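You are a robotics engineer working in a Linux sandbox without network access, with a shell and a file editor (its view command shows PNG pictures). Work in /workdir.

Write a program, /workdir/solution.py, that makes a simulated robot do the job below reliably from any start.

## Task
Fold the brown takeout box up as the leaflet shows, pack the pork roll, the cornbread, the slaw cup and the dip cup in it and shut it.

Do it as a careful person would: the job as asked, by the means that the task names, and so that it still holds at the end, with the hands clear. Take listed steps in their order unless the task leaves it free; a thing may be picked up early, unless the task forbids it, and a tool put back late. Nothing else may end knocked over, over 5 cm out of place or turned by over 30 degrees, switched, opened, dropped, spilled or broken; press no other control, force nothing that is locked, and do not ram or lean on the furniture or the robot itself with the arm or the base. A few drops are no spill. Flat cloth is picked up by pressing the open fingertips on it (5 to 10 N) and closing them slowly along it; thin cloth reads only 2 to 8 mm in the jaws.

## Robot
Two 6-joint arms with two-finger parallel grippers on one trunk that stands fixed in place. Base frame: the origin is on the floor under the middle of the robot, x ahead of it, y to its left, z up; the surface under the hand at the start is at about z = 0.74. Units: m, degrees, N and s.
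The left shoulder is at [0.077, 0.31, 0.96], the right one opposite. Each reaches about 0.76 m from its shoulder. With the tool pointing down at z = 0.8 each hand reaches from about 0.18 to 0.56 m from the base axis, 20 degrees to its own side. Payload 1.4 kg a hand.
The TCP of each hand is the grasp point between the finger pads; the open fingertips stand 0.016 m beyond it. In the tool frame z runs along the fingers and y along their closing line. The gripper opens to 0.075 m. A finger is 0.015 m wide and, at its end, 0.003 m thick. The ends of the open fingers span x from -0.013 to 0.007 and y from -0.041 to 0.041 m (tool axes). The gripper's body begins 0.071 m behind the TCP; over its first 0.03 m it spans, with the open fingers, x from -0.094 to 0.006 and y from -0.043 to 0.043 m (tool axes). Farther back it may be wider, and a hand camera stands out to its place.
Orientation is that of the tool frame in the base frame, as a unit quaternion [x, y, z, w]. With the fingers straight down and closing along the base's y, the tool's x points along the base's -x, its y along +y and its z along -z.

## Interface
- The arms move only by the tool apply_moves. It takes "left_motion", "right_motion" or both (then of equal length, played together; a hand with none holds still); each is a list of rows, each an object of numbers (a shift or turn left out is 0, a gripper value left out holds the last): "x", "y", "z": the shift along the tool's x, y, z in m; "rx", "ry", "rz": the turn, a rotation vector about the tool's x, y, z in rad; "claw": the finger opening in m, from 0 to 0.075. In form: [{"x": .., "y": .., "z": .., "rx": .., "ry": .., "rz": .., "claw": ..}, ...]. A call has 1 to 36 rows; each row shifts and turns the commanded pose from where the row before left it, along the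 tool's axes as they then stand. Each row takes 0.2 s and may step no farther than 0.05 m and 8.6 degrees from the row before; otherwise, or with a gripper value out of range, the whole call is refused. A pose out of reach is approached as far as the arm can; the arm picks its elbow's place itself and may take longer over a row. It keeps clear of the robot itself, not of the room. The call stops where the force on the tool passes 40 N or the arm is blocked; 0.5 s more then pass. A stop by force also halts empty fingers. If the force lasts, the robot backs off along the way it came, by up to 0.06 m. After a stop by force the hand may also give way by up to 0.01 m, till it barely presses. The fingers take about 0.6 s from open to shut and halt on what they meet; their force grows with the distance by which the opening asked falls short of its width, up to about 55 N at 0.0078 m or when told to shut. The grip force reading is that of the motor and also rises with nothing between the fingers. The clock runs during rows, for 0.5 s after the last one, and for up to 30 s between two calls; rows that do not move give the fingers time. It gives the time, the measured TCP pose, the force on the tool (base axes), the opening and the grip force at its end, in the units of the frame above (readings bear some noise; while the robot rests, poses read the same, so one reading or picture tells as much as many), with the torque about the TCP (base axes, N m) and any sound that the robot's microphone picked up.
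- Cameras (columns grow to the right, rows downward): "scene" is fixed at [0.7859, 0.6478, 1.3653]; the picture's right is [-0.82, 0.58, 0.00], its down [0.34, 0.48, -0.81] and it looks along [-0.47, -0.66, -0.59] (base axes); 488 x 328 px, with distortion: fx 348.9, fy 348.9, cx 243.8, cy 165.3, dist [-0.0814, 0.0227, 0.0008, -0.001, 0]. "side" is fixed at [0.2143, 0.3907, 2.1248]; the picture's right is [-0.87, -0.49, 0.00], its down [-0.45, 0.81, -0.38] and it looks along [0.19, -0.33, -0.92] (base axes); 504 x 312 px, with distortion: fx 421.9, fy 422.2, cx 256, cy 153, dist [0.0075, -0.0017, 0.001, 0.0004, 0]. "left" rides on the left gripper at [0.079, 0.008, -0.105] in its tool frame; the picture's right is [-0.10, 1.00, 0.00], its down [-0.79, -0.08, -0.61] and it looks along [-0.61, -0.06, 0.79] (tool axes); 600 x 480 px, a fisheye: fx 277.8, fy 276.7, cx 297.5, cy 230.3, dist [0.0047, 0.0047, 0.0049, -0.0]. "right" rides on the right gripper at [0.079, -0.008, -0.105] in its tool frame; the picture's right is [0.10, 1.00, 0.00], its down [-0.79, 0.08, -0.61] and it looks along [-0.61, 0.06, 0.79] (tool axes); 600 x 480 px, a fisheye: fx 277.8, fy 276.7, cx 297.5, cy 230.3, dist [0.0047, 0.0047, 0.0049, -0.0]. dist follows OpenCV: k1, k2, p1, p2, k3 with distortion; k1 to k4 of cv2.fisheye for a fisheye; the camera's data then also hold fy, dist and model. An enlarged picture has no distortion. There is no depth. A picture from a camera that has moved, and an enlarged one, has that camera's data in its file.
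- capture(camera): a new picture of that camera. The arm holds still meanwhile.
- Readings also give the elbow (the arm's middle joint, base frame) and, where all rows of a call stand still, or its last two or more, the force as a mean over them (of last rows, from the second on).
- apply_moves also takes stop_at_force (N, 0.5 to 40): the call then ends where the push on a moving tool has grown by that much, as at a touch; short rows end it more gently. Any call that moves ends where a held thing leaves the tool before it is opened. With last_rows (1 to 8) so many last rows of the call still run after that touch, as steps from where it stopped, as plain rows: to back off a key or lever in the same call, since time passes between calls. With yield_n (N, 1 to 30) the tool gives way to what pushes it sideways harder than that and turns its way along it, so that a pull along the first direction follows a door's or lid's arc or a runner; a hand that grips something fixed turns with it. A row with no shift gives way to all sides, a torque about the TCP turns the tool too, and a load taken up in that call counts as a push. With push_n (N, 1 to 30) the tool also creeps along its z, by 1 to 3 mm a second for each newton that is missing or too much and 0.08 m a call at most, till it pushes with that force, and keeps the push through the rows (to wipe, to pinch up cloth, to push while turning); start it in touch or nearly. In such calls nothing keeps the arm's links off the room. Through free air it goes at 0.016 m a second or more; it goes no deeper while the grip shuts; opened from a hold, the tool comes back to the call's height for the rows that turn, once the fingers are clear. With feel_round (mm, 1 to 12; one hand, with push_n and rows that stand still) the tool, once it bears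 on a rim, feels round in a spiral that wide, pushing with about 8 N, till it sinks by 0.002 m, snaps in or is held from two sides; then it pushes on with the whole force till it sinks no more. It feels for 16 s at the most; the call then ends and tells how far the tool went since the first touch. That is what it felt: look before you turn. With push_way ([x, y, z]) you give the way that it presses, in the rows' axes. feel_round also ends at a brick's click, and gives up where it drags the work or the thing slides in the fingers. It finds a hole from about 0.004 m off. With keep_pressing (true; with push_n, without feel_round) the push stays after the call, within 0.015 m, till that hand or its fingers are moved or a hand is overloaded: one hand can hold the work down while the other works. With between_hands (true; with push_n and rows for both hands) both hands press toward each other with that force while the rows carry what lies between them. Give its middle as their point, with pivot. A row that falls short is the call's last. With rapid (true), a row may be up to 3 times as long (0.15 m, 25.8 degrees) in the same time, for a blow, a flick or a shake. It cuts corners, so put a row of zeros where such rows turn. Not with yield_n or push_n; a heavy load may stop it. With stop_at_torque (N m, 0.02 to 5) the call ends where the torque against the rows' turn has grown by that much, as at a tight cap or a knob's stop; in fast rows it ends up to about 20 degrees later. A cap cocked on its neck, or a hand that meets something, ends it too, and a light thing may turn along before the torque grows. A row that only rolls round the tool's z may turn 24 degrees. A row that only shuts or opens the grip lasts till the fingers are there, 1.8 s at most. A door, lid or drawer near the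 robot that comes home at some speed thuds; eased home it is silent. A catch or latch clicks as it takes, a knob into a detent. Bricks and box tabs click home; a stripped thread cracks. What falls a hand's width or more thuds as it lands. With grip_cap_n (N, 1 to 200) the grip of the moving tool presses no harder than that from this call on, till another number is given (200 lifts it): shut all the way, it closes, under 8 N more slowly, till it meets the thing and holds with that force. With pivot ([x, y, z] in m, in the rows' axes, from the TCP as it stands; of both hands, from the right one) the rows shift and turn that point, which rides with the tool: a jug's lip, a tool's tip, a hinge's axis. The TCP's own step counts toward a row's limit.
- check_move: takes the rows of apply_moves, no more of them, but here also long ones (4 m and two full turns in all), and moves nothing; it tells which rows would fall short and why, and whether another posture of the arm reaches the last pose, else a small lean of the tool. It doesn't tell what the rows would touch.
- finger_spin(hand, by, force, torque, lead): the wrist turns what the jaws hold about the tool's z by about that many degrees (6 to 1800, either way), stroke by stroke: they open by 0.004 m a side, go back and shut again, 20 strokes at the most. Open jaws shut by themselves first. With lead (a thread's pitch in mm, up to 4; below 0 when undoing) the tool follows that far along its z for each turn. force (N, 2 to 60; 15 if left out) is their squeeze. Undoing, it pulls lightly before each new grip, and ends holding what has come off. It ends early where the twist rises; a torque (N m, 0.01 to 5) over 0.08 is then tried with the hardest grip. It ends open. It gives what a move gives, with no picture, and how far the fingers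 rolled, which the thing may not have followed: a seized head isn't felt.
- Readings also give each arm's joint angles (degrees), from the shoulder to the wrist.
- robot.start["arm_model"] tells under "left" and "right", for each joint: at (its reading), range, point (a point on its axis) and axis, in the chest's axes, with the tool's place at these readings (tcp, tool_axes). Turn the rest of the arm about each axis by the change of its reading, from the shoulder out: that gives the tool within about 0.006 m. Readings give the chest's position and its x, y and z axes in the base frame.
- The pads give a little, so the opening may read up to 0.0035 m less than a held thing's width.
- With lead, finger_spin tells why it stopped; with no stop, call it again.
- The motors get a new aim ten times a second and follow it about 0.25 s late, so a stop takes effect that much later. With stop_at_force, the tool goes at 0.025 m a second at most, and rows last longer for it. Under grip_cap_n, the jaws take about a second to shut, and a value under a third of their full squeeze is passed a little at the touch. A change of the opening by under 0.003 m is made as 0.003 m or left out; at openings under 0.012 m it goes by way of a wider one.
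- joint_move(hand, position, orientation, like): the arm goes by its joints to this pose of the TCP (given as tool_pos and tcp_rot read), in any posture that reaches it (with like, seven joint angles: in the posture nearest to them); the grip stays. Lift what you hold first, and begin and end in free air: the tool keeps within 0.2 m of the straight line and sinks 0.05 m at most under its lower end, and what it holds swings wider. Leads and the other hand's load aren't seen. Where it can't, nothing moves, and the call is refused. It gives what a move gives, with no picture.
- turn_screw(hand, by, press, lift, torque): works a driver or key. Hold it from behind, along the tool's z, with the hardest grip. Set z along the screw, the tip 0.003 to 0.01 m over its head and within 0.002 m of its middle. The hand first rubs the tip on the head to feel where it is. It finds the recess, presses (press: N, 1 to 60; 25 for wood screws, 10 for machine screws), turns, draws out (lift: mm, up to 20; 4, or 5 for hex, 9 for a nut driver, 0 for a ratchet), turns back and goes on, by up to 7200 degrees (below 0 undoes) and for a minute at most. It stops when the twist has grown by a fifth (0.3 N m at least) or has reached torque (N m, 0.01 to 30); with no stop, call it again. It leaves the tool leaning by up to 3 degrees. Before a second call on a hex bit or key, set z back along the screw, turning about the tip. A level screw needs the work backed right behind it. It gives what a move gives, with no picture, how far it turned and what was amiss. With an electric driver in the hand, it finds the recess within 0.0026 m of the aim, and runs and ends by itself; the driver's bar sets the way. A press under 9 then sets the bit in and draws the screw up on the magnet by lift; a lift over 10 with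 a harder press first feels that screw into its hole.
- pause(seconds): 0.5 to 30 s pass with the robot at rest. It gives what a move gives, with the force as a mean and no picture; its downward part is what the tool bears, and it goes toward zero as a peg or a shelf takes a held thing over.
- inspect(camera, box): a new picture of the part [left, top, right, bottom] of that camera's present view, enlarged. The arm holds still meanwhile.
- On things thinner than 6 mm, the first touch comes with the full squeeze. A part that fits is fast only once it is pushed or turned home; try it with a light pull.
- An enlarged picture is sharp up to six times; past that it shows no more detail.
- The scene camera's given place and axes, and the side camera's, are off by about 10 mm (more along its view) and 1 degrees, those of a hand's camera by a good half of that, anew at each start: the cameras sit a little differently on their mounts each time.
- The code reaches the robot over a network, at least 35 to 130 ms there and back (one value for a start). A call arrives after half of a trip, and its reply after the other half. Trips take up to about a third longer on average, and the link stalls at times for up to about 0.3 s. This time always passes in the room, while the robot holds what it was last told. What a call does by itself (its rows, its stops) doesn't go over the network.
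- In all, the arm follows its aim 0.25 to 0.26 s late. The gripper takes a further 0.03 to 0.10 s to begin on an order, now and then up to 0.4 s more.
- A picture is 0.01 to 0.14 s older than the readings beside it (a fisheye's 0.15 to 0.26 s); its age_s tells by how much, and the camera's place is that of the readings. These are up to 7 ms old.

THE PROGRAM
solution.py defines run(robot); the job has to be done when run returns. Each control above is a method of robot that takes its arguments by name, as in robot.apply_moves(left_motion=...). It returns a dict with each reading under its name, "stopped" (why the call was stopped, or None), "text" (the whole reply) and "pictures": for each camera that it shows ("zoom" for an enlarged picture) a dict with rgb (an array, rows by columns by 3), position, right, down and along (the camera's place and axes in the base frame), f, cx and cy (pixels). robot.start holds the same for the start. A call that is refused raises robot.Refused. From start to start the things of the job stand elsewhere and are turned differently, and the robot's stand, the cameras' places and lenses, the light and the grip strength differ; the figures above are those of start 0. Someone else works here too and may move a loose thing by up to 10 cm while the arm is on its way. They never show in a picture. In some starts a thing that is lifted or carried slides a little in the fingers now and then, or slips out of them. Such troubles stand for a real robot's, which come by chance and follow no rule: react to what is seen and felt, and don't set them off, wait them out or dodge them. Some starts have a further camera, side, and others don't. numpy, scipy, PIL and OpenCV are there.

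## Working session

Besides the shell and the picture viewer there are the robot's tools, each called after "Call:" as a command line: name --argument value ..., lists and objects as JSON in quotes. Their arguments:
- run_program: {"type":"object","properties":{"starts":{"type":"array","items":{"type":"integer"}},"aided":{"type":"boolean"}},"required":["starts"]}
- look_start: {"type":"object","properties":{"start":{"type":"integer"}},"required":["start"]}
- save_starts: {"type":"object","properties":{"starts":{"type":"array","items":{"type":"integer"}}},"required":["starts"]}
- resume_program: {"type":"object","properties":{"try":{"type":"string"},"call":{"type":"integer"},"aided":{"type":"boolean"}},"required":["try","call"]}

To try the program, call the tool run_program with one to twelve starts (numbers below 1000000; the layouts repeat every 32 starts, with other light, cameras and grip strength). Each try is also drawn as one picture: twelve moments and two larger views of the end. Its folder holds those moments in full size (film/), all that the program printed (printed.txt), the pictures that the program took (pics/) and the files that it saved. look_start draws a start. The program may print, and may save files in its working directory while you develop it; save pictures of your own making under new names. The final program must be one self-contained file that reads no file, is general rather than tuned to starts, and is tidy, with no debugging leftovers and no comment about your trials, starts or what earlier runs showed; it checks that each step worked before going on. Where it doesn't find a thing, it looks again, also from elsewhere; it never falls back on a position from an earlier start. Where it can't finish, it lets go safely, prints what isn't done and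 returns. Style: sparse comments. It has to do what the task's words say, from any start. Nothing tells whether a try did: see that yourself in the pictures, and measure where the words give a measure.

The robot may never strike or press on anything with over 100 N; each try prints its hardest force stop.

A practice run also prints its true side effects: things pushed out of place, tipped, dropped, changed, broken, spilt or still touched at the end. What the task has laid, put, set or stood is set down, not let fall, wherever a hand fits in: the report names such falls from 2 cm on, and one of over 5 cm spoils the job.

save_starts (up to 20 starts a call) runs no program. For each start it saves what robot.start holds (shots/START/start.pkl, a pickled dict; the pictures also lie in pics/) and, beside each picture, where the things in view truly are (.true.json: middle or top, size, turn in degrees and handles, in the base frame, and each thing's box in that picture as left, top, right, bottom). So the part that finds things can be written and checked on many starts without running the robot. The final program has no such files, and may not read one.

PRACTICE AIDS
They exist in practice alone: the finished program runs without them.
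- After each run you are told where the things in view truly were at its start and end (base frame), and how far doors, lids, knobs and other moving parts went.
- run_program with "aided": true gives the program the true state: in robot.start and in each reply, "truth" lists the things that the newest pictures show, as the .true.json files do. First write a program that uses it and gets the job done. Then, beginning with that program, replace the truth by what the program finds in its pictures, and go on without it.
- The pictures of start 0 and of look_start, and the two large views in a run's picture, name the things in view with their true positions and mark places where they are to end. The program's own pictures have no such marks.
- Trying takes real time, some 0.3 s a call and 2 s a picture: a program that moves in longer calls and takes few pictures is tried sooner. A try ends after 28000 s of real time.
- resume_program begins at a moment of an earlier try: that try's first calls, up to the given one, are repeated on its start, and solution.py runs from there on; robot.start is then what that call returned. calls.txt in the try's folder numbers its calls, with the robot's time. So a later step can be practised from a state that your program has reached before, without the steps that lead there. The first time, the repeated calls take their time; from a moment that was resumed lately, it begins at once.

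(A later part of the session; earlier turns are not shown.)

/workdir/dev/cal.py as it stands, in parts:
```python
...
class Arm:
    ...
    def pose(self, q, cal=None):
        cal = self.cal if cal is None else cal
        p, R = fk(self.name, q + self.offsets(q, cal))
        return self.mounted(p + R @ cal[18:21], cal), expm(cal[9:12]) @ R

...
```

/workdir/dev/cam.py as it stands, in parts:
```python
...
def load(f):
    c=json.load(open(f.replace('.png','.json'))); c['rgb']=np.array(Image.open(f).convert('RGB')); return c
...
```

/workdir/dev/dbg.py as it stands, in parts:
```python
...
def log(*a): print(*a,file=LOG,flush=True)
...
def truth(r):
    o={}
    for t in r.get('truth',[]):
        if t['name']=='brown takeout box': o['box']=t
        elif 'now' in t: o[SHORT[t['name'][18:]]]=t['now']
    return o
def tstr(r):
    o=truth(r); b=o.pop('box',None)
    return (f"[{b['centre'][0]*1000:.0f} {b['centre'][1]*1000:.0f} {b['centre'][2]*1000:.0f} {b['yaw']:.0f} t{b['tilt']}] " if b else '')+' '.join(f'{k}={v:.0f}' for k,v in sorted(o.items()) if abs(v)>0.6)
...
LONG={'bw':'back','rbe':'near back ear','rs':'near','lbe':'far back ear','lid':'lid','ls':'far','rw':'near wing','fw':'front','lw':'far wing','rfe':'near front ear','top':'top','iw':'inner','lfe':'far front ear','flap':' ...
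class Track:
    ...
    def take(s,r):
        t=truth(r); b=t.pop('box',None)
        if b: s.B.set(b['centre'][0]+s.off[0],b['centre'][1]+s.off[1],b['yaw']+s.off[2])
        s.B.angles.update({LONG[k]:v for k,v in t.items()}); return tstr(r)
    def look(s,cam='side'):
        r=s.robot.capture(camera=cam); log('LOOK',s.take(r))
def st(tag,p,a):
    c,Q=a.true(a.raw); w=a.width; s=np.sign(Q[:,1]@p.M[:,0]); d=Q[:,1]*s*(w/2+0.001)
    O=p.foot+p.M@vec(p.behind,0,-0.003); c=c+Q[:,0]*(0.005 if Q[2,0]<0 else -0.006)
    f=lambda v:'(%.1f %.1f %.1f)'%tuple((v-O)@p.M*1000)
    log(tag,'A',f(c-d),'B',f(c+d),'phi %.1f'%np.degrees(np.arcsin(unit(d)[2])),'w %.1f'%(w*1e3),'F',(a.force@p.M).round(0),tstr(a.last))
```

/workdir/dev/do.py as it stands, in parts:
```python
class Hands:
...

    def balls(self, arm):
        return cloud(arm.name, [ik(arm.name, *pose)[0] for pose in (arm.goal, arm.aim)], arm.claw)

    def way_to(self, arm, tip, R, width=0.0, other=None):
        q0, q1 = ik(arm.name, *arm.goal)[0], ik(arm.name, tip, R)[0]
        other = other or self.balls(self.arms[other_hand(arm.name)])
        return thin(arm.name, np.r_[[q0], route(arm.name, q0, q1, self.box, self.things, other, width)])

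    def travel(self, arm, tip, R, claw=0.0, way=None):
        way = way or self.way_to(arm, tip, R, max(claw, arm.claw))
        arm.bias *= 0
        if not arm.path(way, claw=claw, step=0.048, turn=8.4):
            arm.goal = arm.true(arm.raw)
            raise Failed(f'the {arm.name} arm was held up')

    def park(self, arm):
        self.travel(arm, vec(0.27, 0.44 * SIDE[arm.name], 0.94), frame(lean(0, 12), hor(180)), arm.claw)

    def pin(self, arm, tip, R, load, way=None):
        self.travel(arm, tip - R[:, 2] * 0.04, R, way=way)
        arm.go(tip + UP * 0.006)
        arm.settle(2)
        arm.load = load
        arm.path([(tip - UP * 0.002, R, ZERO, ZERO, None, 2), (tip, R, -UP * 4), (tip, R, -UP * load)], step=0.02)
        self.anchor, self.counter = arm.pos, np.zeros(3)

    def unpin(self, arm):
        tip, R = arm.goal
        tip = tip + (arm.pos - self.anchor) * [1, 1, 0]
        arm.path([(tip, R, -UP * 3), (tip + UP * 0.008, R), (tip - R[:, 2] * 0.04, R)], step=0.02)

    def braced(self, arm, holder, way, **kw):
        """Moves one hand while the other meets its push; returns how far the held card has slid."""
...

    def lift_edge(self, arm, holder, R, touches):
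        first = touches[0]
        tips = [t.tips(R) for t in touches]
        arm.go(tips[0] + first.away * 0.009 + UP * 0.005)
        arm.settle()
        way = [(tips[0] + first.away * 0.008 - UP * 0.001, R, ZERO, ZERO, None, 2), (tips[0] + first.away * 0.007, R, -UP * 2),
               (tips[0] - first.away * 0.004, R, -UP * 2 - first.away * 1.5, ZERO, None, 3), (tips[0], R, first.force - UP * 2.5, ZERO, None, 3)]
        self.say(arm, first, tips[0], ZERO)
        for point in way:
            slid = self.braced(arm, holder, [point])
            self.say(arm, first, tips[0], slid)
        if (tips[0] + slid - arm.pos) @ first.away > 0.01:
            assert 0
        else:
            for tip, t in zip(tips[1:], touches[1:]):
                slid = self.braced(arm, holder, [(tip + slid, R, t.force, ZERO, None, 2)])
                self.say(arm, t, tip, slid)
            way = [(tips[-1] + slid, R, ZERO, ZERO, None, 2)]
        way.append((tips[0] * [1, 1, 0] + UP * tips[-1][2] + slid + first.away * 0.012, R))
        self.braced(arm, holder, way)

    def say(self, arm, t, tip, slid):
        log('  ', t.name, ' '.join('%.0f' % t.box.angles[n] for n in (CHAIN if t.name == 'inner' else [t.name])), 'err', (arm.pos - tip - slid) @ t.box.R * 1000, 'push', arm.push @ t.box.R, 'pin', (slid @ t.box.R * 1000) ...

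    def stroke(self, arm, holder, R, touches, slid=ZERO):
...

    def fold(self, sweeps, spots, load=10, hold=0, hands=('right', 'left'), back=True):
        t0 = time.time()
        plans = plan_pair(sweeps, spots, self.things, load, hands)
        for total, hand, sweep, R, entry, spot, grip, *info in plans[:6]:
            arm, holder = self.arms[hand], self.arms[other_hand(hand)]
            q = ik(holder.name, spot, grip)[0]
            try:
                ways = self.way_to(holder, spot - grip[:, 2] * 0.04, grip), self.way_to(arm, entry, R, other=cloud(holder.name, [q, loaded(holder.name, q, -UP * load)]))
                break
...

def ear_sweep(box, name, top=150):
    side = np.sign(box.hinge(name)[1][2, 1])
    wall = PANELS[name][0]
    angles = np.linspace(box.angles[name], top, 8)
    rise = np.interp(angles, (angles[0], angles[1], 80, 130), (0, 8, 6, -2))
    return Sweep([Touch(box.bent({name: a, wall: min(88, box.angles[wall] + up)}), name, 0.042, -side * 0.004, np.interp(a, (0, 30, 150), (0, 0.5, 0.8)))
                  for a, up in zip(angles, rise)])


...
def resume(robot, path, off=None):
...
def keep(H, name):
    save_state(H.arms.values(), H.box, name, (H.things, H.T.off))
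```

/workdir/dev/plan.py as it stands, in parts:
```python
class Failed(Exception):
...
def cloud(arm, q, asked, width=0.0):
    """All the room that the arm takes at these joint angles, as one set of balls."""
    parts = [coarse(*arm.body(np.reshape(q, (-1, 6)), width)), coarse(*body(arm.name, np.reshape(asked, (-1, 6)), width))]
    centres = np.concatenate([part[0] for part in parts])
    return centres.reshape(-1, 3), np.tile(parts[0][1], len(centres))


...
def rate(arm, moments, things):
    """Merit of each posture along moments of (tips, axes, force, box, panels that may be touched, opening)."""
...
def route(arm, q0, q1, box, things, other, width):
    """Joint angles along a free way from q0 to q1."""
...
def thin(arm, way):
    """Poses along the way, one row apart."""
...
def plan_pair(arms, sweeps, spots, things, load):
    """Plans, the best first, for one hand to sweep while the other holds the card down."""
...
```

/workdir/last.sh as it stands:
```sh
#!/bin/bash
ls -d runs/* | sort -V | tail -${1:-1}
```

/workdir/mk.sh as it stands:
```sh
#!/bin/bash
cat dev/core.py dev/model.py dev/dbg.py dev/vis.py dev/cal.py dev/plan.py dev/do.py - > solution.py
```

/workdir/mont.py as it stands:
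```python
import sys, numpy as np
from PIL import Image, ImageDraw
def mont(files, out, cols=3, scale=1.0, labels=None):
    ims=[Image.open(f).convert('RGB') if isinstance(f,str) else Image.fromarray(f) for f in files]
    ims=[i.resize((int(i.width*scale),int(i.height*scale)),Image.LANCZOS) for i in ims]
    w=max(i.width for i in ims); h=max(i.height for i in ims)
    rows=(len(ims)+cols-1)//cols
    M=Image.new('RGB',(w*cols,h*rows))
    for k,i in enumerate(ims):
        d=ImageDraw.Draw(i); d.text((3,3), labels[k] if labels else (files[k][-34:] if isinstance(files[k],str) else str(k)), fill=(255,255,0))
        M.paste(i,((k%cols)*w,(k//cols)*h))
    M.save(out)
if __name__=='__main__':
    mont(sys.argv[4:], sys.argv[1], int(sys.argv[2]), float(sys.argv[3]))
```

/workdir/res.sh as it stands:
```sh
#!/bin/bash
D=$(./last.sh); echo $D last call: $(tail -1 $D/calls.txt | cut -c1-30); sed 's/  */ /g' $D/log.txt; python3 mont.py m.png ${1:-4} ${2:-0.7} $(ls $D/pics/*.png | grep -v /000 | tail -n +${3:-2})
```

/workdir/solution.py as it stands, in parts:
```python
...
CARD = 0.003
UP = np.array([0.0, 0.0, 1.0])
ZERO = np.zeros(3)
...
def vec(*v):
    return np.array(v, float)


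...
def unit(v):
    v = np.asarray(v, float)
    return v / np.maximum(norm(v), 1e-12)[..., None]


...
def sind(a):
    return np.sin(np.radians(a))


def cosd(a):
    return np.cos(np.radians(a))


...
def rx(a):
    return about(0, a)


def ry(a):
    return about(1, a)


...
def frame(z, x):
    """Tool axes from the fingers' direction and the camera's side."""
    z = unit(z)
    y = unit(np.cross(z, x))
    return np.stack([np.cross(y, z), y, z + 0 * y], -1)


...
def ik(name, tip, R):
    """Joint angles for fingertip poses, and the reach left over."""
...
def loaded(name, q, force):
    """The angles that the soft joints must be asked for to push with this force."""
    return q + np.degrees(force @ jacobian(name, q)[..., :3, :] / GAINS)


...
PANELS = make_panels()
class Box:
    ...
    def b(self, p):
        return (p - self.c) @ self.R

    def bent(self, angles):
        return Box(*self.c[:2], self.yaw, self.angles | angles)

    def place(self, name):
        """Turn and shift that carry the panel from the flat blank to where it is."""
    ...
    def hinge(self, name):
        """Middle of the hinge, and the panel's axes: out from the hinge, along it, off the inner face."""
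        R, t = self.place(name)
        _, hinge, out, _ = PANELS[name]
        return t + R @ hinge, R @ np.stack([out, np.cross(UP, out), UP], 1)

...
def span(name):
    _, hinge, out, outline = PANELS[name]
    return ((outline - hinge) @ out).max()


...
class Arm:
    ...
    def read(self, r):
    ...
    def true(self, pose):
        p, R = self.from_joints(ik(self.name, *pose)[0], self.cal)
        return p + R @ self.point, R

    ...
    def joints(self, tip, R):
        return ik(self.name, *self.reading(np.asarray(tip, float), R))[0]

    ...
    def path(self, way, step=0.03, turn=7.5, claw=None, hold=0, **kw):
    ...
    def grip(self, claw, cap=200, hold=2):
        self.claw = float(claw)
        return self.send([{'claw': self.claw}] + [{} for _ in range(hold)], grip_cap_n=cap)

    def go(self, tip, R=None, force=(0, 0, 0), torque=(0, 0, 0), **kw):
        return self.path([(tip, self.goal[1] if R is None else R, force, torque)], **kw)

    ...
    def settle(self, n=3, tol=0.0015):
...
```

```bash
cd /workdir; cat >> dev/plan.py <<'E'


WIDE = 0.075


class Bite:
    """One finger stands inside the crease while the other takes the panel from outside and rolls it up about the first."""

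    def __init__(self, box, name, along, pitch, flip, top):
        O, self.M = box.bent({name: 0}).hinge(name)
        self.box, self.name, self.top, self.length = box, name, top, span(name)
        self.behind = min(0.046, WIDE - 0.007 - self.length * cosd(box.angles[name]))
        self.foot = O + self.M @ vec(-self.behind, 0, CARD / 2) + np.multiply.outer(along, self.M[:, 1])
        self.stance = rx(pitch) @ frame(-UP, np.multiply.outer(flip, vec(0, 1, 0)))
        self.corner = np.where(pitch * flip < 0, 0.005, -0.006) * np.minimum(1, np.abs(pitch) / 5)

    def point(self, roll, width, lift=0.0, down=0.0, inward=0.0, share=0.0, twist=0.0):
        R = self.M @ ry(-roll) @ self.stance
        across = self.M @ ry(-roll) @ vec(width / 2 + 0.001, 0, 0)
        corner = R[..., 0] * self.corner[..., None]
        force = self.M @ vec(-inward, 0, -down)
        torque = np.cross(corner + across * (2 * share - 1), force) - self.M[:, 1] * twist
        return self.foot + UP * lift + across - corner, R, force, torque

    def slip(self, arm, roll):
        """How far the inner finger stands from its place."""
        return (arm.pos - self.point(roll, arm.width)[0]) * [1, 1, 0]

    def width(self, roll, angle):
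        return self.behind * cosd(roll) + self.length * max(0, cosd(angle - roll)) + CARD / 2

    def carried(self, roll, start, angle):
        """The panel's angle at this roll if its edge stays where the finger took it."""
        height = self.length * sind(angle - start) + self.behind * (sind(roll) - sind(start))
        return roll + np.degrees(np.arcsin(min(height / self.length, 0.75)))

    def shown(self, roll, width):
        return roll + np.degrees(np.arccos(np.clip((width - self.behind * cosd(roll)) / self.length, 0, 1)))

    def moments(self):
        box, name, angle = self.box, self.name, self.box.angles[self.name]
        poses = [(-2, WIDE, 0.02 + self.length * sind(angle), 0), (-2, WIDE, 0, 12), (0, self.width(0, 90), 0, 12),
                 (self.top / 2, 0.06, 0, 12), (self.top, WIDE, 0, 10), (self.top, self.width(self.top, 130), 0, 12)]
        return [(*self.point(*pose)[:3], box, [name] + [n for n in PANELS if PANELS[n][0] == name], pose[1]) for pose in poses]


def plan_bite(arms, box, name, things, alongs):
    along, pitch, flip = (a.ravel() for a in np.meshgrid(alongs, np.arange(-40, 41, 8.0), (1, -1)))
    best = -np.inf, None, None
    for arm in arms:
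        for top in (40, 34, 28):
            score = rate(arm, Bite(box, name, along, pitch, flip, top).moments(), things) - np.abs(pitch) / 150 - np.abs(along - np.mean(alongs)) + top / 50 - 0.8
            i = np.argmax(score)
            if score[i] > best[0]:
                best = score[i], arm, Bite(box, name, along[i], pitch[i], flip[i], top), (along[i], pitch[i], flip[i], top)
    return best
E
python3 - <<'E'
s=open('/workdir/dev/do.py').read()
a=s.index("    def balls(self"); b=s.index("    def travel(")
s=s[:a]+'''    def balls(self, arm):
        return cloud(arm, arm.joints(*arm.goal), ik(arm.name, *arm.cmd)[0], arm.claw)

    def way_to(self, arm, tip, R, width=0.0, other=None):
        q0, q1 = arm.joints(*arm.goal), arm.joints(tip, R)
        return thin(arm, np.r_[[q0], route(arm, q0, q1, self.box, self.things, other or self.balls(arm.other), width)])

'''+s[b:]
a=s.index("    def lift_edge("); b=s.index("    def say(")
s=s[:a]+s[b:]
a=s.index("    def fold("); b=s.index("def ear_sweep")
s=s[:a]+'''    def pair(self, sweeps, spots, load, hands):
        t0 = time.time()
        for total, arm, sweep, R, entry, spot, grip, *info in plan_pair([self.arms[h] for h in hands], sweeps, spots, self.things, load)[:6]:
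            holder = arm.other
            q = holder.joints(spot, grip)
            try:
                ways = self.way_to(holder, spot - grip[:, 2] * 0.04, grip), self.way_to(arm, entry, R, other=cloud(holder, q, [q, loaded(holder.name, q, -UP * load)]))
                break
            except Failed as e:
                log(e)
        else:
            raise Failed('no way to reach it with both hands')
        B = self.box
        log('plan %.2f' % total, arm.name, sweep.touches[0].name, np.round(np.array(info) * [1000, 100, 100]), 'z', R[:, 2] @ B.R, 'x', R[:, 0] @ B.R, 'pin', B.b(spot)[:2] * 1000, grip[:, 2] @ B.R, 't %.0f' % (time.time() - t0))
        assert total > 0.1
        self.pin(holder, spot, grip, load, ways[0])
        self.travel(arm, entry, R, way=ways[1])
        return arm, holder, sweep, R

    def fold(self, sweeps, spots, load=10, hold=0, hands=('right', 'left')):
        arm, holder, sweep, R = self.pair(sweeps, spots, load, hands)
        touches = sweep.touches
        tips = self.stroke(arm, holder, R, touches)
        if hold:
            self.robot.pause(seconds=hold)
        name = touches[0].name
        rest = 0.5 * touches[-1].box.angles[name]
        way = [(tip, R) for tip, t in zip(tips, touches) if t.box.angles[name] > rest - 18][-2::-1]
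        self.braced(arm, holder, way + [(way[-1][0] - R[:, 2] * 0.05, R)])
        self.T.take(arm.last)
        self.box.angles[name] = rest + 8
        self.park(arm)
        self.unpin(holder)
        self.park(holder)
        self.T.look()

    def bite(self, arm, bite, level, last, hold):
        """Ratchets the panel up from one foothold; returns the angle reached, or how it failed."""
        angle, top = bite.box.angles[bite.name], bite.top
        roll, share = (level, 0.3) if angle < 7 else (min(4, level + angle / 6), 0)
        self.travel(arm, *bite.point(roll, WIDE, 0.02 + bite.length * sind(angle))[:2], claw=WIDE)
        arm.go(*bite.point(roll, WIDE, 0.007)[:2])
        arm.settle()
        arm.path([bite.point(roll, WIDE, -0.001)[:2] + (ZERO, ZERO, None, 2), bite.point(roll, WIDE, 0, 11, 0, share) + (None, 2)])
        st('press', bite, arm)
        for cycle in range(4):
            if angle < 44:
                edge = bite.width(roll, angle)
                arm.path([bite.point(roll, edge, 0, 11, 1.5, share) + (edge - 0.011, 1), bite.point(roll, edge, 0, 11, 1.5, share) + (None, 2)], grip_cap_n=4)
                st('close', bite, arm)
                if arm.short or angle < 12 and arm.width < edge - 0.008:
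                    result = 'low' if bite.slip(arm, roll) @ bite.M[:, 0] > 0.006 else 'high'
                    break
                extra = np.clip(arm.width - edge, -0.006, 0.003)
                way = [bite.point(roll + 0.7, edge + extra, 0, 16, 3) + (None, 2), bite.point(roll + 3.5, edge + extra, 0, 16, 3, 0, 0.2) + (0, 2)]
                way += [bite.point(r, bite.width(r, bite.carried(r, roll, angle)) + extra, 0, 16 - r / 12, 3 - r / 10, 0, 0.2 - r / 250) for r in np.linspace(10, top, 5)]
                cap = 8 if angle < 12 else 6
            else:
                steps = [(roll, 70), (roll + 2, 88)] + [(r, r + 88) for r in np.linspace(14, top, 4)]
                way = [bite.point(r, bite.width(r, a), 0, 15 - r / 15, 2 - r / 20) + (bite.width(r, a) - 0.004, 2) for r, a in steps if a > angle]
                if last:
                    way.append(bite.point(top, bite.width(top, 180) - 0.004, 0, 14) + (0, 2))
                cap = 7
            arm.path(way + [way[-1][:4]], grip_cap_n=cap)
            st('top', bite, arm)
            result = 'slipped' if arm.short or angle < 12 and arm.width < 0.035 else bite.shown(top, arm.width)
            log('   shown', result)
            if isinstance(result, str):
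                break
            if last:
                st('held', bite, arm) if arm.read(self.robot.pause(seconds=hold)) else log(tstr(arm.last))
            bite.foot = bite.foot + 0.7 * bite.slip(arm, top)
            angle = 0.55 * result - 6
            roll, share = min(4, level + angle / 6), 0
            arm.path([bite.point(top, WIDE, 0, 10) + (WIDE, 3), bite.point(top / 2, WIDE, 0, 10), bite.point(roll, WIDE, 0, 10)], grip_cap_n=30)
            st('open', bite, arm)
            if last or result > 112:
                break
        tip, R = arm.true(arm.raw)
        arm.path([(tip, R), (tip - R[:, 2] * 0.008, R), (tip - R[:, 2] * 0.012, R, ZERO, ZERO, WIDE, 2), bite.point(0, WIDE, 0.07)[:2]], grip_cap_n=30)
        return result

    def crease(self, name, alongs, goal, hold=15, hands=('right', 'left')):
        level = -1.7
        for attempt in range(8):
            angle = self.box.angles[name]
            if angle >= goal:
                break
            t0 = time.time()
            score, arm, bite, info = plan_bite([self.arms[h] for h in hands], self.box, name, self.things, alongs)
            log('BITE', name, '%.0f' % angle, arm.name, '%.2f' % score, info, 'behind %.0f' % (bite.behind * 1000), 'level %.1f' % level, 't %.1f' % (time.time() - t0))
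            assert score > 0.2
            hands = (arm.name,)
            result = self.bite(arm, bite, level, angle > 55, hold)
            level += {'high': -0.9, 'low': 0.9, 'slipped': -0.3}.get(result, 0)
            self.T.take(arm.last)
            self.T.look(arm.name)
            if angle > 55:
                break
        self.park(arm)


CHAIN = ('front', 'top', 'inner')


'''+s[b:]
open('/workdir/dev/do.py','w').write(s)
s=open('/workdir/dev/dbg.py').read()
s=s.replace("log(tag,'A',f(c-d),'B',f(c+d),'phi %.1f'%np.degrees(np.arcsin(unit(d)[2])),'w %.1f'%(w*1e3),'F',(a.force@p.M).round(0),tstr(a.last))","log('  ',tag,'A',f(c-d),'B',f(c+d),'phi %.1f'%np.degrees(np.arcsin(unit(d)[2])),'w %.1f'%(w*1e3),'F',(a.force@p.M).round(0),tone(a.last,p.name))")
s+='''
def tone(r,name):
    o=truth(r); b=o.pop('box',None); k=[k for k,v in LONG.items() if v==name][0]
    return (f"[{b['centre'][0]*1000:.0f} {b['centre'][1]*1000:.0f} {b['yaw']:.0f}] " if b else '')+(f'{o[k]:.0f}' if k in o else '?')
'''
open('/workdir/dev/dbg.py','w').write(s)
E
./mk.sh <<'E'
def run(robot):
    H,L,R,B=resume(robot,'/workdir/runs/025_start17/cal.pkl',(0.412,-0.213,175))
    try:
        for n in ('near','far'): H.crease(n,(-0.04,0,0.04),78)
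        keep(H,'s2')
        H.crease('flap',(-0.03,0,0.03),95,hold=5)
        for n,s in (('near wing',1),('far wing',-1)): H.crease(n,s*vec(0,0.015,0.03),95,hold=5)
        keep(H,'s2b')
    except (Failed,AssertionError) as e:
        log('FAIL',e)
    robot.capture(camera='scene')
E
cat > t.py <<'E'
from solution import *
class Rb:
    start=pickle.load(open('shots/17/start.pkl','rb'))
rb=Rb(); rb.start['truth']=[]
H,L,R,B=resume(rb,'/workdir/runs/025_start17/cal.pkl',(0.412,-0.213,175))
for n,al in (('near',(-.04,0,.04)),('far',(-.04,0,.04)),('flap',(-.03,0,.03)),('near wing',(0,.015,.03)),('far wing',(0,-.015,-.03))):
  for ang in (0,68):
    t=time.time(); r=plan_bite([R,L],B.bent({n:ang}),n,H.things,al); print(n,ang,r[0],r[1].name,r[3],B.b(r[2].foot)*1000,time.time()-t)
E
python3 t.py
```

```text
near 0 0.8266666666666667 right (np.float64(0.0), np.float64(-8.0), np.int64(-1), 34) [86.4 -0.   3. ] 0.21896123886108398
near 68 0.76 right (np.float64(0.0), np.float64(0.0), np.int64(-1), 28) [55.6 -0.   3. ] 0.1800551414489746
far 0 1.0 right (np.float64(0.0), np.float64(0.0), np.int64(1), 40) [-86.4   0.    3. ] 0.14415502548217773
far 68 1.0 right (np.float64(0.0), np.float64(0.0), np.int64(1), 40) [-55.6   0.    3. ] 0.17253518104553223
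flap 0 1.0 right (np.float64(0.0), np.float64(0.0), np.int64(-1), 40) [ -0. 294.   3.] 0.16204047203063965
flap 68 1.0 right (np.float64(0.0), np.float64(0.0), np.int64(-1), 40) [  0.  271.6   3. ] 0.16755270957946777
near wing 0 0.788130752945851 right (np.float64(0.0), np.float64(8.0), np.int64(1), 34) [ 73.5 230.    3. ] 0.15286946296691895
near wing 68 0.7066666666666668 right (np.float64(0.015), np.float64(8.0), np.int64(-1), 28) [ 51. 245.   3.] 0.14812135696411133
far wing 0 1.0 right (np.float64(-0.015), np.float64(0.0), np.int64(-1), 40) [-73.5 245.    3. ] 0.15117239952087402
far wing 68 0.9850000000000001 right (np.float64(0.0), np.float64(0.0), np.int64(1), 40) [-51. 230.   3.] 0.15024948120117188
```

Call:
resume_program --try "025_start17" --call 41 --aided true

```text
start 17: the program ran to its end; ended at 312 s after 132 calls; force stops 0; side effects: none; picture: runs/050_start17/film.png
truly, at the start (base frame, m): brown takeout box middle [0.412, -0.213, 0.741], turned 175.0 degrees; pork roll middle [0.495, 0.037, 0.759], turned -2.0 degrees; brown takeout box inside top [0.412, -0.215, 0.743], turned 175.0 degrees; cornbread middle [0.349, 0.072, 0.757], turned 54.0 degrees; slaw cup middle [0.577, 0.185, 0.76], turned -172.0 degrees; dip cup middle [0.459, 0.211, 0.756], turned 15.0 degrees; brown takeout box right side middle [0.285, -0.203, 0.741], turned to 0.0 degrees (shut 90.0, open 0.0); brown takeout box right front ear middle [0.294, -0.086, 0.741], turned to -0.0 degrees (shut 90.0, open 0.0); brown takeout box front wall middle [0.422, -0.095, 0.741], turned to -0.0 degrees (shut 90.0, open 0.0); brown takeout box wall top middle [0.424, -0.066, 0.741], turned to -0.0 degrees (shut 90.0, open 0.0); brown takeout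 box right back ear middle [0.275, -0.32, 0.741], turned to 0.0 degrees (shut 90.0, open 0.0); brown takeout box inner wall middle [0.426, -0.036, 0.741], turned to -0.0 degrees (shut 90.0, open 0.0); brown takeout box back wall middle [0.403, -0.331, 0.741], turned to -0.0 degrees (shut 90.0, open 0.0); brown takeout box left side middle [0.54, -0.223, 0.741], turned to 0.0 degrees (shut 90.0, open 0.0); brown takeout box left front ear middle [0.549, -0.106, 0.741], turned to -0.0 degrees (shut 90.0, open 0.0); brown takeout box right lid wing middle [0.276, -0.438, 0.741], turned to 0.0 degrees (shut 90.0, open 0.0)
truly, at the end (base frame, m): brown takeout box middle [0.47, -0.223, 0.741], turned 175.0 degrees; pork roll middle [0.495, 0.037, 0.759], turned -2.0 degrees; brown takeout box inside top [0.47, -0.225, 0.743], turned 175.0 degrees; cornbread middle [0.349, 0.072, 0.757], turned 54.0 degrees; slaw cup middle [0.577, 0.185, 0.76], turned -172.0 degrees; dip cup middle [0.459, 0.211, 0.756], turned 15.0 degrees; brown takeout box right lid wing middle [0.332, -0.447, 0.742], turned to 0.2 degrees (shut 90.0, open 0.0); brown takeout box right back ear middle [0.337, -0.329, 0.756], turned to -0.0 degrees (shut 90.0, open 0.0); brown takeout box lid middle [0.45, -0.453, 0.742], turned to -0.1 degrees (shut 90.0, open 0.0); brown takeout box lid flap middle [0.441, -0.561, 0.741], turned to 0.0 degrees (shut 90.0, open 0.0); brown takeout box back wall middle [0.46, -0.341, 0.742], turned to 0.1 degrees (shut 90.0, open 0.0); brown takeout box right side middle [0.347, -0.212, 0.756], turned to 33.0 degrees (shut 90.0, open 0.0); brown takeout box left lid wing middle [0.567, -0.467, 0.742], turned to 0.0 degrees (shut 90.0, open 0.0); brown takeout box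 left back ear middle [0.587, -0.351, 0.742], turned to 0.2 degrees (shut 90.0, open 0.0); brown takeout box right front ear middle [0.357, -0.095, 0.756], turned to -0.0 degrees (shut 90.0, open 0.0); brown takeout box left side middle [0.598, -0.234, 0.742], turned to 0.1 degrees (shut 90.0, open 0.0)
truly, parts that move: brown takeout box right side turns from 90 (shut) to 0 (open) degrees: 0 at the start, 0 to 69.4 on the way, 33 at the end; brown takeout box right front ear turns from 90 (shut) to 0 (open) degrees: -0 at the start, -0 to -0 on the way, -0 at the end; brown takeout box front wall turns from 90 (shut) to 0 (open) degrees: -0 at the start, -0 to 0.3 on the way, 0.2 at the end; brown takeout box wall top turns from 90 (shut) to 0 (open) degrees: -0 at the start, -0.2 to -0 on the way, -0.2 at the end; brown takeout box right back ear turns from 90 (shut) to 0 (open) degrees: 0 at the start, 0 to 0 on the way, -0 at the end; brown takeout box inner wall turns from 90 (shut) to 0 (open) degrees: -0 at the start, -0.1 to -0 on the way, -0.1 at the end; brown takeout box back wall turns from 90 (shut) to 0 (open) degrees: -0 at the start, -0 to 0.3 on the way, 0.1 at the end; brown takeout box left side turns from 90 (shut) to 0 (open) degrees: 0 at the start, 0 to 0.1 on the way, 0.1 at the end
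```

```bash
cd /workdir; ./res.sh 5 0.5
```

```text
runs/050_start17 last call: 173 311.5 s capture
BITE near 0 right 0.83 (np.float64(0.0), np.float64(-8.0), np.int64(-1), 34) behind 15 level -1.7 t 0.2
 press A (-12.9 2.3 2.5) B (64.1 2.6 0.4) phi -1.6 w 75.0 F [ 0. -0. 10.] [412 -213 175] 0
 close A (-11.8 2.4 3.0) B (54.2 2.6 0.7) phi -2.0 w 64.1 F [ 2. -1. 10.] [412 -213 176] 0
 top A (-8.4 2.6 4.7) B (19.5 2.5 22.5) phi 32.5 w 31.1 F [ 1. -0. 12.] [411 -213 176] 13
 shown slipped
LOOK [415 -214 742 175 t0] rs=13
BITE near 13 right 0.83 (np.float64(0.0), np.float64(-8.0), np.int64(-1), 34) behind 17 level -2.0 t 0.1
 press A (-16.0 1.3 2.5) B (60.8 1.1 2.4) phi -0.1 w 74.8 F [ 0. 1. 13.] [415 -214 175] 13
 close A (-13.5 1.1 2.7) B (52.3 1.0 3.2) phi 0.4 w 63.8 F [ 7. 1. 16.] [416 -215 175] 15
 top A (-10.1 1.2 4.9) B (32.4 1.5 34.5) phi 34.9 w 49.8 F [ 5. -0. 11.] [423 -217 175] 44
 shown 80.97763675008395
 open A (-10.4 -2.7 3.4) B (66.0 -2.0 10.4) phi 5.3 w 74.8 F [-0. 1. 13.] [423 -217 175] 19
 close A (-10.0 -1.6 3.2) B (46.1 -1.0 7.7) phi 4.6 w 54.3 F [ 3. -0. 12.] [421 -217 175] 19
 top A (-12.3 -1.6 4.5) B (29.4 -1.0 33.9) phi 35.1 w 49.0 F [ 4. 0. 15.] [421 -217 175] 49
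 shown 82.15388559396465
 open A (-11.2 -1.5 3.2) B (65.1 -0.6 9.4) phi 4.7 w 74.5 F [ 0. 1. 10.] [421 -217 175] 21
 close A (-10.7 -0.1 3.5) B (45.1 0.3 8.0) phi 4.6 w 54.0 F [ 4. 1. 12.] [419 -217 175] 21
 top A (-13.5 -0.4 4.3) B (27.9 -0.2 33.0) phi 34.8 w 48.4 F [ 4. 1. 15.] [419 -217 175] 51
 shown 83.02204401689785
 open A (-12.3 -1.2 3.6) B (64.3 -0.4 9.8) phi 4.6 w 74.8 F [-1. 0. 10.] [419 -217 175] 22
 close A (-11.1 0.6 3.3) B (45.0 1.1 7.6) phi 4.3 w 54.3 F [ 3. 0. 10.] [417 -216 176] 22
 top A (-13.0 0.5 5.2) B (26.8 0.7 33.3) phi 35.2 w 46.8 F [ 2. -1. 18.] [417 -216 176] 54
 shown 85.28363185281279
 open A (-13.3 -1.0 3.2) B (62.9 -0.0 9.1) phi 4.4 w 74.5 F [-0. 1. 11.] [417 -216 176] 25
LOOK [417 -216 741 176 t0] rs=25
BITE near 25 right 0.80 (np.float64(0.0), np.float64(-8.0), np.int64(-1), 34) behind 20 level -2.0 t 0.1
 press A (-17.9 2.0 3.0) B (58.6 2.0 6.4) phi 2.6 w 74.5 F [ 0. 0. 11.] [417 -216 176] 25
 close A (-17.1 1.9 3.1) B (51.0 1.9 6.2) phi 2.6 w 66.1 F [ 3. -0. 10.] [417 -216 176] 25
 top A (-14.4 1.8 4.7) B (30.4 2.0 36.4) phi 35.3 w 52.9 F [ 3. 1. 14.] [419 -216 176] 64
 shown 80.62458576073475
 open A (-14.5 -0.1 2.9) B (62.0 0.6 9.7) phi 5.1 w 74.8 F [-1. 1. 9.] [419 -216 176] 29
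 close A (-13.5 1.5 3.0) B (44.6 1.5 7.9) phi 4.8 w 56.3 F [ 3. 0. 13.] [418 -216 176] 29
 top A (-11.3 1.6 5.0) B (27.1 1.6 33.1) phi 36.3 w 45.6 F [ 6. 1. 15.] [422 -217 176] 61
 shown 90.73459249543927
 open A (-14.9 -0.1 3.0) B (61.2 0.6 10.0) phi 5.2 w 74.5 F [1. 1. 8.] [422 -217 176] 30
 close A (-15.2 1.0 2.8) B (44.0 1.2 8.2) phi 5.2 w 57.4 F [ 6. -0. 15.] [421 -217 176] 30
 top A (-14.8 0.5 6.5) B (21.8 0.6 32.3) phi 35.1 w 42.8 F [ 0. -0. 14.] [421 -217 176] 63
 shown 94.29807884531067
 open A (-18.7 0.3 3.2) B (57.8 0.5 9.3) phi 4.6 w 74.8 F [-2. -0. 8.] [423 -217 176] 31
 top A (-21.5 1.2 4.0) B (19.1 2.0 34.3) phi 36.6 w 48.7 F [ 5. 1. 18.] [422 -217 176] 54
 shown 86.61050197725072
 open A (-16.6 -1.0 3.0) B (59.6 -0.1 9.8) phi 5.1 w 74.5 F [-2. 1. 9.] [422 -217 176] 30
LOOK [422 -217 741 176 t0] rs=30
BITE near 30 right 0.77 (np.float64(0.0), np.float64(-16.0), np.int64(-1), 34) behind 22 level -2.0 t 0.2
 press A (-21.4 0.8 2.9) B (54.9 1.0 7.2) phi 3.2 w 74.5 F [ 0. 1. 12.] [422 -217 176] 30
 close A (-22.1 0.7 2.6) B (48.7 0.8 6.2) phi 2.9 w 68.9 F [ 6. 2. 15.] [422 -217 176] 31
 top A (-16.2 2.1 4.5) B (26.7 2.2 34.1) phi 34.6 w 50.1 F [ 3. 1. 15.] [426 -218 176] 69
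 shown 87.29607888790389
 open A (-17.1 -0.2 2.7) B (59.4 0.3 9.4) phi 4.9 w 74.8 F [-1. 1. 10.] [426 -218 176] 34
 close A (-15.8 0.3 2.8) B (41.2 0.3 7.6) phi 4.8 w 55.2 F [ 2. 3. 11.] [425 -218 176] 34
 top A (-12.4 1.6 5.1) B (24.4 1.7 31.8) phi 35.9 w 43.4 F [ 4. 1. 15.] [428 -219 176] 66
 shown 95.91466541773781
 open A (-16.8 -0.8 2.8) B (59.7 -0.1 9.9) phi 5.3 w 74.8 F [-1. 0. 10.] [428 -219 176] 33
 top A (-19.8 0.5 3.8) B (20.1 1.2 34.3) phi 37.4 w 48.2 F [ 5. 0. 17.] [427 -218 176] 57
 shown 89.82688886727072
 open A (-17.5 -1.0 2.9) B (59.0 -0.3 9.6) phi 5.0 w 74.8 F [-1. 1. 9.] [427 -218 176] 32
 close A (-16.9 -0.1 2.8) B (39.6 -0.3 6.9) phi 4.2 w 54.6 F [ 3. 0. 12.] [426 -218 176] 32
 top A (-17.5 0.3 6.9) B (18.0 0.2 31.9) phi 35.2 w 41.4 F [ 2. -1. 15.] [426 -218 176] 65
 shown 98.34779400740202
 open A (-19.8 -0.7 2.7) B (56.7 -0.2 8.7) phi 4.5 w 74.8 F [-1. 2. 9.] [427 -218 176] 34
LOOK [427 -218 742 176 t0] rs=34
BITE near 34 right 0.76 (np.float64(0.0), np.float64(0.0), np.int64(1), 28) behind 24 level -2.0 t 0.2
 press A (-22.6 3.3 3.0) B (54.2 4.1 8.6) phi 4.2 w 75.0 F [ 2. 3. 12.] [427 -218 176] 34
 close A (-21.7 3.4 3.0) B (46.5 4.0 7.9) phi 4.1 w 66.4 F [ 3. -1. 11.] [426 -218 176] 34
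 top A (-16.5 1.1 3.3) B (25.6 1.8 26.7) phi 28.9 w 46.2 F [ 4. 0. 13.] [438 -219 175] 58
 shown 89.86268646267438
 open A (-18.1 3.3 3.0) B (58.4 3.5 10.4) phi 5.6 w 74.8 F [-3. -1. 8.] [438 -219 175] 34
 close A (-17.1 3.4 2.9) B (40.0 3.6 7.4) phi 4.6 w 55.2 F [ 4. 2. 11.] [436 -218 175] 34
 top A (-16.6 2.9 5.6) B (21.6 3.2 26.8) phi 29.1 w 41.7 F [ 1. -1. 16.] [436 -218 175] 59
 shown 95.27186612738173
 open A (-23.4 3.2 3.0) B (53.2 3.5 8.9) phi 4.4 w 74.8 F [-3. -1. 7.] [438 -218 175] 34
 top A (-26.4 2.7 3.1) B (17.0 2.8 27.7) phi 29.5 w 47.9 F [ 5. 1. 15.] [439 -218 175] 49
 shown 87.74938621632391
 open A (-22.2 3.7 2.9) B (54.6 3.8 9.3) phi 4.8 w 75.0 F [-2. -1. 8.] [439 -218 175] 32
 close A (-20.2 3.8 3.0) B (36.9 4.2 6.9) phi 3.8 w 55.2 F [ 5. 2. 10.] [436 -216 175] 32
 top A (-21.7 2.9 3.2) B (20.5 3.7 25.8) phi 28.2 w 45.9 F [ 4. 1. 13.] [436 -216 175] 55
 shown 90.23122823648463
 open A (-20.9 3.8 2.9) B (55.3 4.0 9.9) phi 5.3 w 74.5 F [-3. 0. 10.] [436 -216 175] 33
LOOK [436 -216 741 175 t0] rs=33
BITE near 33 right 0.76 (np.float64(0.0), np.float64(0.0), np.int64(-1), 28) behind 24 level -2.0 t 0.1
 press A (-23.5 -4.7 3.4) B (52.9 -4.8 7.9) phi 3.4 w 74.5 F [ 2. 2. 14.] [436 -216 175] 33
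 close A (-24.3 -4.7 3.5) B (47.3 -5.2 7.6) phi 3.3 w 69.7 F [ 5. 1. 14.] [436 -216 175] 34
 top A (-18.4 -4.3 4.8) B (26.5 -4.6 29.1) phi 28.5 w 49.0 F [-0. 1. 13.] [447 -218 175] 58
 shown 85.95652793686476
 open A (-19.1 6.3 3.1) B (57.4 6.3 9.9) phi 5.0 w 74.8 F [-1. 1. 10.] [451 -219 175] 32
 close A (-18.6 7.5 3.5) B (37.8 7.2 7.7) phi 4.2 w 54.6 F [ 2. 1. 14.] [450 -219 175] 32
 top A (-19.7 -4.2 4.7) B (23.2 -4.4 28.0) phi 28.5 w 46.8 F [ 4. 2. 15.] [450 -219 175] 53
 shown 88.73196289318852
 open A (-19.9 5.6 3.4) B (56.4 5.8 9.2) phi 4.4 w 74.5 F [-1. 0. 9.] [450 -219 175] 32
 close A (-19.5 -4.5 3.6) B (36.9 -4.8 7.4) phi 3.9 w 54.6 F [ 2. 1. 12.] [448 -219 175] 32
 top A (-20.9 -4.1 4.7) B (20.9 -4.7 27.0) phi 28.0 w 45.4 F [ 2. 1. 15.] [448 -219 175] 56
 shown 90.45916109788678
 open A (-21.1 6.7 3.5) B (55.5 6.9 9.3) phi 4.4 w 74.8 F [-1. -1. 8.] [448 -219 175] 32
 close A (-20.0 6.9 3.3) B (36.7 6.7 7.1) phi 3.9 w 54.9 F [ 6. 1. 14.] [447 -219 175] 32
 top A (-21.5 6.7 4.4) B (20.4 6.2 26.7) phi 28.0 w 45.4 F [ 3. 1. 15.] [447 -219 175] 56
 shown 90.45916109788678
 open A (-20.8 5.5 3.4) B (55.7 5.3 9.5) phi 4.6 w 74.8 F [-2. 0. 11.] [447 -219 175] 32
LOOK [447 -219 741 175 t0] rs=32
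BITE near 32 right 0.72 (np.float64(0.0), np.float64(0.0), np.int64(-1), 28) behind 23 level -2.0 t 0.1
 press A (-21.2 -4.9 3.4) B (55.6 -4.2 8.3) phi 3.6 w 75.0 F [ 0. 1. 12.] [447 -219 175] 32
 close A (-19.3 -4.2 3.5) B (46.4 -4.1 7.3) phi 3.3 w 63.8 F [ 3. 1. 12.] [448 -219 175] 34
 top A (-13.3 -3.4 5.0) B (26.2 -3.7 27.4) phi 29.5 w 43.4 F [ 1. -1. 14.] [457 -220 175] 61
 shown 92.51101740558495
 open A (-18.7 5.7 3.4) B (57.8 6.4 10.4) phi 5.2 w 74.8 F [-3. 0. 9.] [458 -220 175] 34
 top A (-20.0 6.7 5.2) B (21.1 7.3 30.2) phi 31.3 w 46.2 F [ 6. 0. 18.] [458 -220 175] 53
 shown 89.0944074434659
 open A (-20.0 5.3 3.4) B (56.5 6.4 9.8) phi 4.8 w 74.8 F [-3. 1. 8.] [458 -220 175] 34
 close A (-19.1 6.5 3.6) B (37.7 6.7 7.7) phi 4.2 w 54.9 F [ 2. -0. 9.] [456 -220 175] 34
 top A (-18.9 6.3 8.0) B (17.9 5.8 27.8) phi 28.2 w 39.8 F [-0. 0. 17.] [457 -220 175] 61
 shown 96.7673551335572
 open A (-24.1 5.7 3.6) B (52.2 6.0 9.3) phi 4.3 w 74.5 F [-1. 1. 10.] [459 -221 175] 34
 top A (-26.1 6.5 5.1) B (16.4 6.8 29.6) phi 30.0 w 47.0 F [ 4. 1. 18.] [459 -221 175] 51
 shown 88.09791083543618
 open A (-21.6 5.3 3.6) B (55.0 5.9 9.2) phi 4.1 w 74.8 F [-1. 1. 9.] [459 -221 175] 32
LOOK [459 -220 741 175 t0] rs=32
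BITE near 32 right 0.71 (np.float64(0.0), np.float64(-8.0), np.int64(-1), 28) behind 23 level -2.0 t 0.2
 press A (-23.5 1.5 3.0) B (53.4 1.4 7.5) phi 3.3 w 75.0 F [ 2. 1. 11.] [459 -220 175] 32
 close A (-24.0 1.8 3.2) B (47.9 1.5 7.4) phi 3.3 w 70.0 F [ 6. 1. 12.] [459 -220 175] 33
 top A (-17.9 3.5 4.9) B (27.6 3.1 29.6) phi 28.6 w 49.8 F [ 1. -0. 12.] [468 -223 175] 60
 shown 84.18845473389253
 open A (-17.4 0.7 3.0) B (58.8 1.3 10.5) phi 5.6 w 74.5 F [-0. 0. 12.] [471 -223 175] 34
 close A (-15.9 0.6 3.1) B (40.2 0.6 8.0) phi 5.0 w 54.3 F [ 3. 1. 10.] [470 -223 175] 34
 top A (-15.9 1.6 7.7) B (20.7 1.3 28.2) phi 29.3 w 40.0 F [ 5. 2. 15.] [470 -223 175] 62
 shown 96.23152025593326
 open A (-22.5 0.0 3.0) B (53.8 0.5 9.0) phi 4.5 w 74.5 F [-2. -1. 10.] [472 -223 175] 34
 top A (-24.8 1.4 4.1) B (18.0 1.9 29.2) phi 30.4 w 47.6 F [ 6. 1. 18.] [472 -223 175] 53
 shown 87.01615406361014
 open A (-20.0 -1.2 3.2) B (55.9 -0.7 9.9) phi 5.0 w 74.2 F [-1. 1. 10.] [472 -223 175] 33
 close A (-18.9 -0.2 3.2) B (37.3 -0.2 7.1) phi 4.0 w 54.3 F [4. 1. 9.] [470 -223 175] 33
 top A (-20.7 0.8 4.5) B (20.5 0.6 26.6) phi 28.3 w 44.8 F [ 5. 0. 15.] [470 -223 175] 58
 shown 90.49887172301493
 open A (-20.5 -0.3 3.1) B (55.8 0.2 9.7) phi 5.0 w 74.5 F [ 1. 0. 12.] [470 -223 175] 33
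LOOK [470 -223 741 175 t0] rs=33
BITE far 0 right -83.33 (np.float64(0.0), np.float64(0.0), np.int64(1), 40) behind 15 level -1.7 t 0.0
FAIL 
```

```bash
cd /workdir
./mk.sh <<'E'
import os
def pick():
    for k in range(99):
        try: os.mkdir(f'/workdir/lock/{k}'); return k
        except FileExistsError: pass
def run(robot):
    H,L,R,B=resume(robot,'/workdir/runs/025_start17/cal.pkl',(0.412,-0.213,175))
    k=pick(); log('variant',k,os.popen('date').read())
    N,Hh,cap,calls=[(16,3,6,5),(25,3,6,1),(16,1,3,1)][k]
    arm=R; level=-1.7; top=34
    for cyc in range(4):
        angle=B.angles['near']; bite=Bite(B,'near',0.0,-8.0,-1,top)
        roll, share = (level, 0.3) if angle < 7 else (min(4, level + angle / 6), 0)
        H.travel(arm, *bite.point(roll, WIDE, 0.02 + bite.length * sind(angle))[:2], claw=WIDE)
        arm.go(*bite.point(roll, WIDE, 0.007)[:2]); arm.settle()
        arm.path([bite.point(roll, WIDE, -0.001)[:2] + (ZERO, ZERO, None, 2), bite.point(roll, WIDE, 0, 11, 0, share) + (None, 2)])
        st('press', bite, arm)
        edge = bite.width(roll, angle)
        arm.path([bite.point(roll, edge, 0, 11, 1, share) + (edge - 0.011, 1), bite.point(roll, edge, 0, 11, 1, share) + (None, 2)], grip_cap_n=3)
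        st('close', bite, arm)
        extra = np.clip(arm.width - edge, -0.006, 0.003)
        way = [bite.point(roll + 0.7, edge + extra, 0, N, Hh) + (None, 2), bite.point(roll + 3.5, edge + extra, 0, N, Hh, 0, 0.2) + (0, 2)]
        way += [bite.point(r, bite.width(r, bite.carried(r, roll, angle)) + extra, 0, N*(1-r/200), Hh*(1-r/30), 0, 0.2 - r / 250) for r in np.linspace(10, top, 5)]
        for part in ([way] if calls==1 else [[w] for w in way]):
            arm.path(part, grip_cap_n=cap if angle>7 else 7); st('roll %s'%arm.last['right_finger_force'], bite, arm)
        arm.path([bite.point(top, WIDE, 0, 10) + (WIDE, 3), bite.point(top / 2, WIDE, 0.01), bite.point(0, WIDE, 0.06)], grip_cap_n=30)
        H.T.take(arm.last); log(tstr(arm.last))
    log(os.popen('date').read())
E
rm -rf lock; mkdir lock; chmod 777 lock
```

```text
(no output)
```

Call:
resume_program --try "025_start17" --call 41 --aided true

```text
start 17: the program ran to its end; ended at 141 s after 55 calls; force stops 0; side effects: none; picture: runs/051_start17/film.png
truly, at the start (base frame, m): brown takeout box middle [0.412, -0.213, 0.741], turned 175.0 degrees; pork roll middle [0.495, 0.037, 0.759], turned -2.0 degrees; brown takeout box inside top [0.412, -0.215, 0.743], turned 175.0 degrees; cornbread middle [0.349, 0.072, 0.757], turned 54.0 degrees; slaw cup middle [0.577, 0.185, 0.76], turned -172.0 degrees; dip cup middle [0.459, 0.211, 0.756], turned 15.0 degrees; brown takeout box right side middle [0.285, -0.203, 0.741], turned to 0.0 degrees (shut 90.0, open 0.0); brown takeout box right front ear middle [0.294, -0.086, 0.741], turned to -0.0 degrees (shut 90.0, open 0.0); brown takeout box front wall middle [0.422, -0.095, 0.741], turned to -0.0 degrees (shut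 90.0, open 0.0); brown takeout box wall top middle [0.424, -0.066, 0.741], turned to -0.0 degrees (shut 90.0, open 0.0); brown takeout box right back ear middle [0.275, -0.32, 0.741], turned to 0.0 degrees (shut 90.0, open 0.0); brown takeout box inner wall middle [0.426, -0.036, 0.741], turned to -0.0 degrees (shut 90.0, open 0.0); brown takeout box back wall middle [0.403, -0.331, 0.741], turned to -0.0 degrees (shut 90.0, open 0.0); brown takeout box left side middle [0.54, -0.223, 0.741], turned to 0.0 degrees (shut 90.0, open 0.0); brown takeout box left front ear middle [0.549, -0.106, 0.741], turned to -0.0 degrees (shut 90.0, open 0.0); brown takeout box right lid wing middle [0.276, -0.438, 0.741], turned to 0.0 degrees (shut 90.0, open 0.0)
truly, at the end (base frame, m): brown takeout box middle [0.436, -0.219, 0.741], turned 175.0 degrees; pork roll middle [0.495, 0.037, 0.759], turned -2.0 degrees; brown takeout box inside top [0.436, -0.22, 0.743], turned 175.0 degrees; cornbread middle [0.349, 0.072, 0.757], turned 54.0 degrees; slaw cup middle [0.577, 0.185, 0.76], turned -172.0 degrees; dip cup middle [0.459, 0.211, 0.756], turned 15.0 degrees; brown takeout box right side middle [0.311, -0.207, 0.752], turned to 22.7 degrees (shut 90.0, open 0.0); brown takeout box right front ear middle [0.322, -0.09, 0.752], turned to -0.0 degrees (shut 90.0, open 0.0); brown takeout box right back ear middle [0.3, -0.324, 0.752], turned to 0.0 degrees (shut 90.0, open 0.0); brown takeout box front wall middle [0.447, -0.101, 0.742], turned to 0.2 degrees (shut 90.0, open 0.0); brown takeout box back wall middle [0.425, -0.336, 0.741], turned to 0.0 degrees (shut 90.0, open 0.0); brown takeout box wall top middle [0.45, -0.071, 0.742], turned to -0.1 degrees (shut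 90.0, open 0.0); brown takeout box inner wall middle [0.452, -0.042, 0.742], turned to -0.0 degrees (shut 90.0, open 0.0); brown takeout box right lid wing middle [0.297, -0.442, 0.742], turned to 0.1 degrees (shut 90.0, open 0.0); brown takeout box left side middle [0.564, -0.23, 0.742], turned to 0.1 degrees (shut 90.0, open 0.0); brown takeout box lid middle [0.415, -0.449, 0.742], turned to -0.0 degrees (shut 90.0, open 0.0)
truly, parts that move: brown takeout box right side turns from 90 (shut) to 0 (open) degrees: 0 at the start, 0 to 52.4 on the way, 22.7 at the end; brown takeout box right front ear turns from 90 (shut) to 0 (open) degrees: -0 at the start, -0 to -0 on the way, -0 at the end; brown takeout box front wall turns from 90 (shut) to 0 (open) degrees: -0 at the start, -0 to 0.3 on the way, 0.2 at the end; brown takeout box wall top turns from 90 (shut) to 0 (open) degrees: -0 at the start, -0.1 to -0 on the way, -0.1 at the end; brown takeout box right back ear turns from 90 (shut) to 0 (open) degrees: 0 at the start, 0 to 0 on the way, 0 at the end; brown takeout box inner wall turns from 90 (shut) to 0 (open) degrees: -0 at the start, -0 to -0 on the way, -0 at the end; brown takeout box back wall turns from 90 (shut) to 0 (open) degrees: -0 at the start, -0 to 0.1 on the way, 0 at the end; brown takeout box left side turns from 90 (shut) to 0 (open) degrees: 0 at the start, 0 to 0.1 on the way, 0.1 at the end
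```

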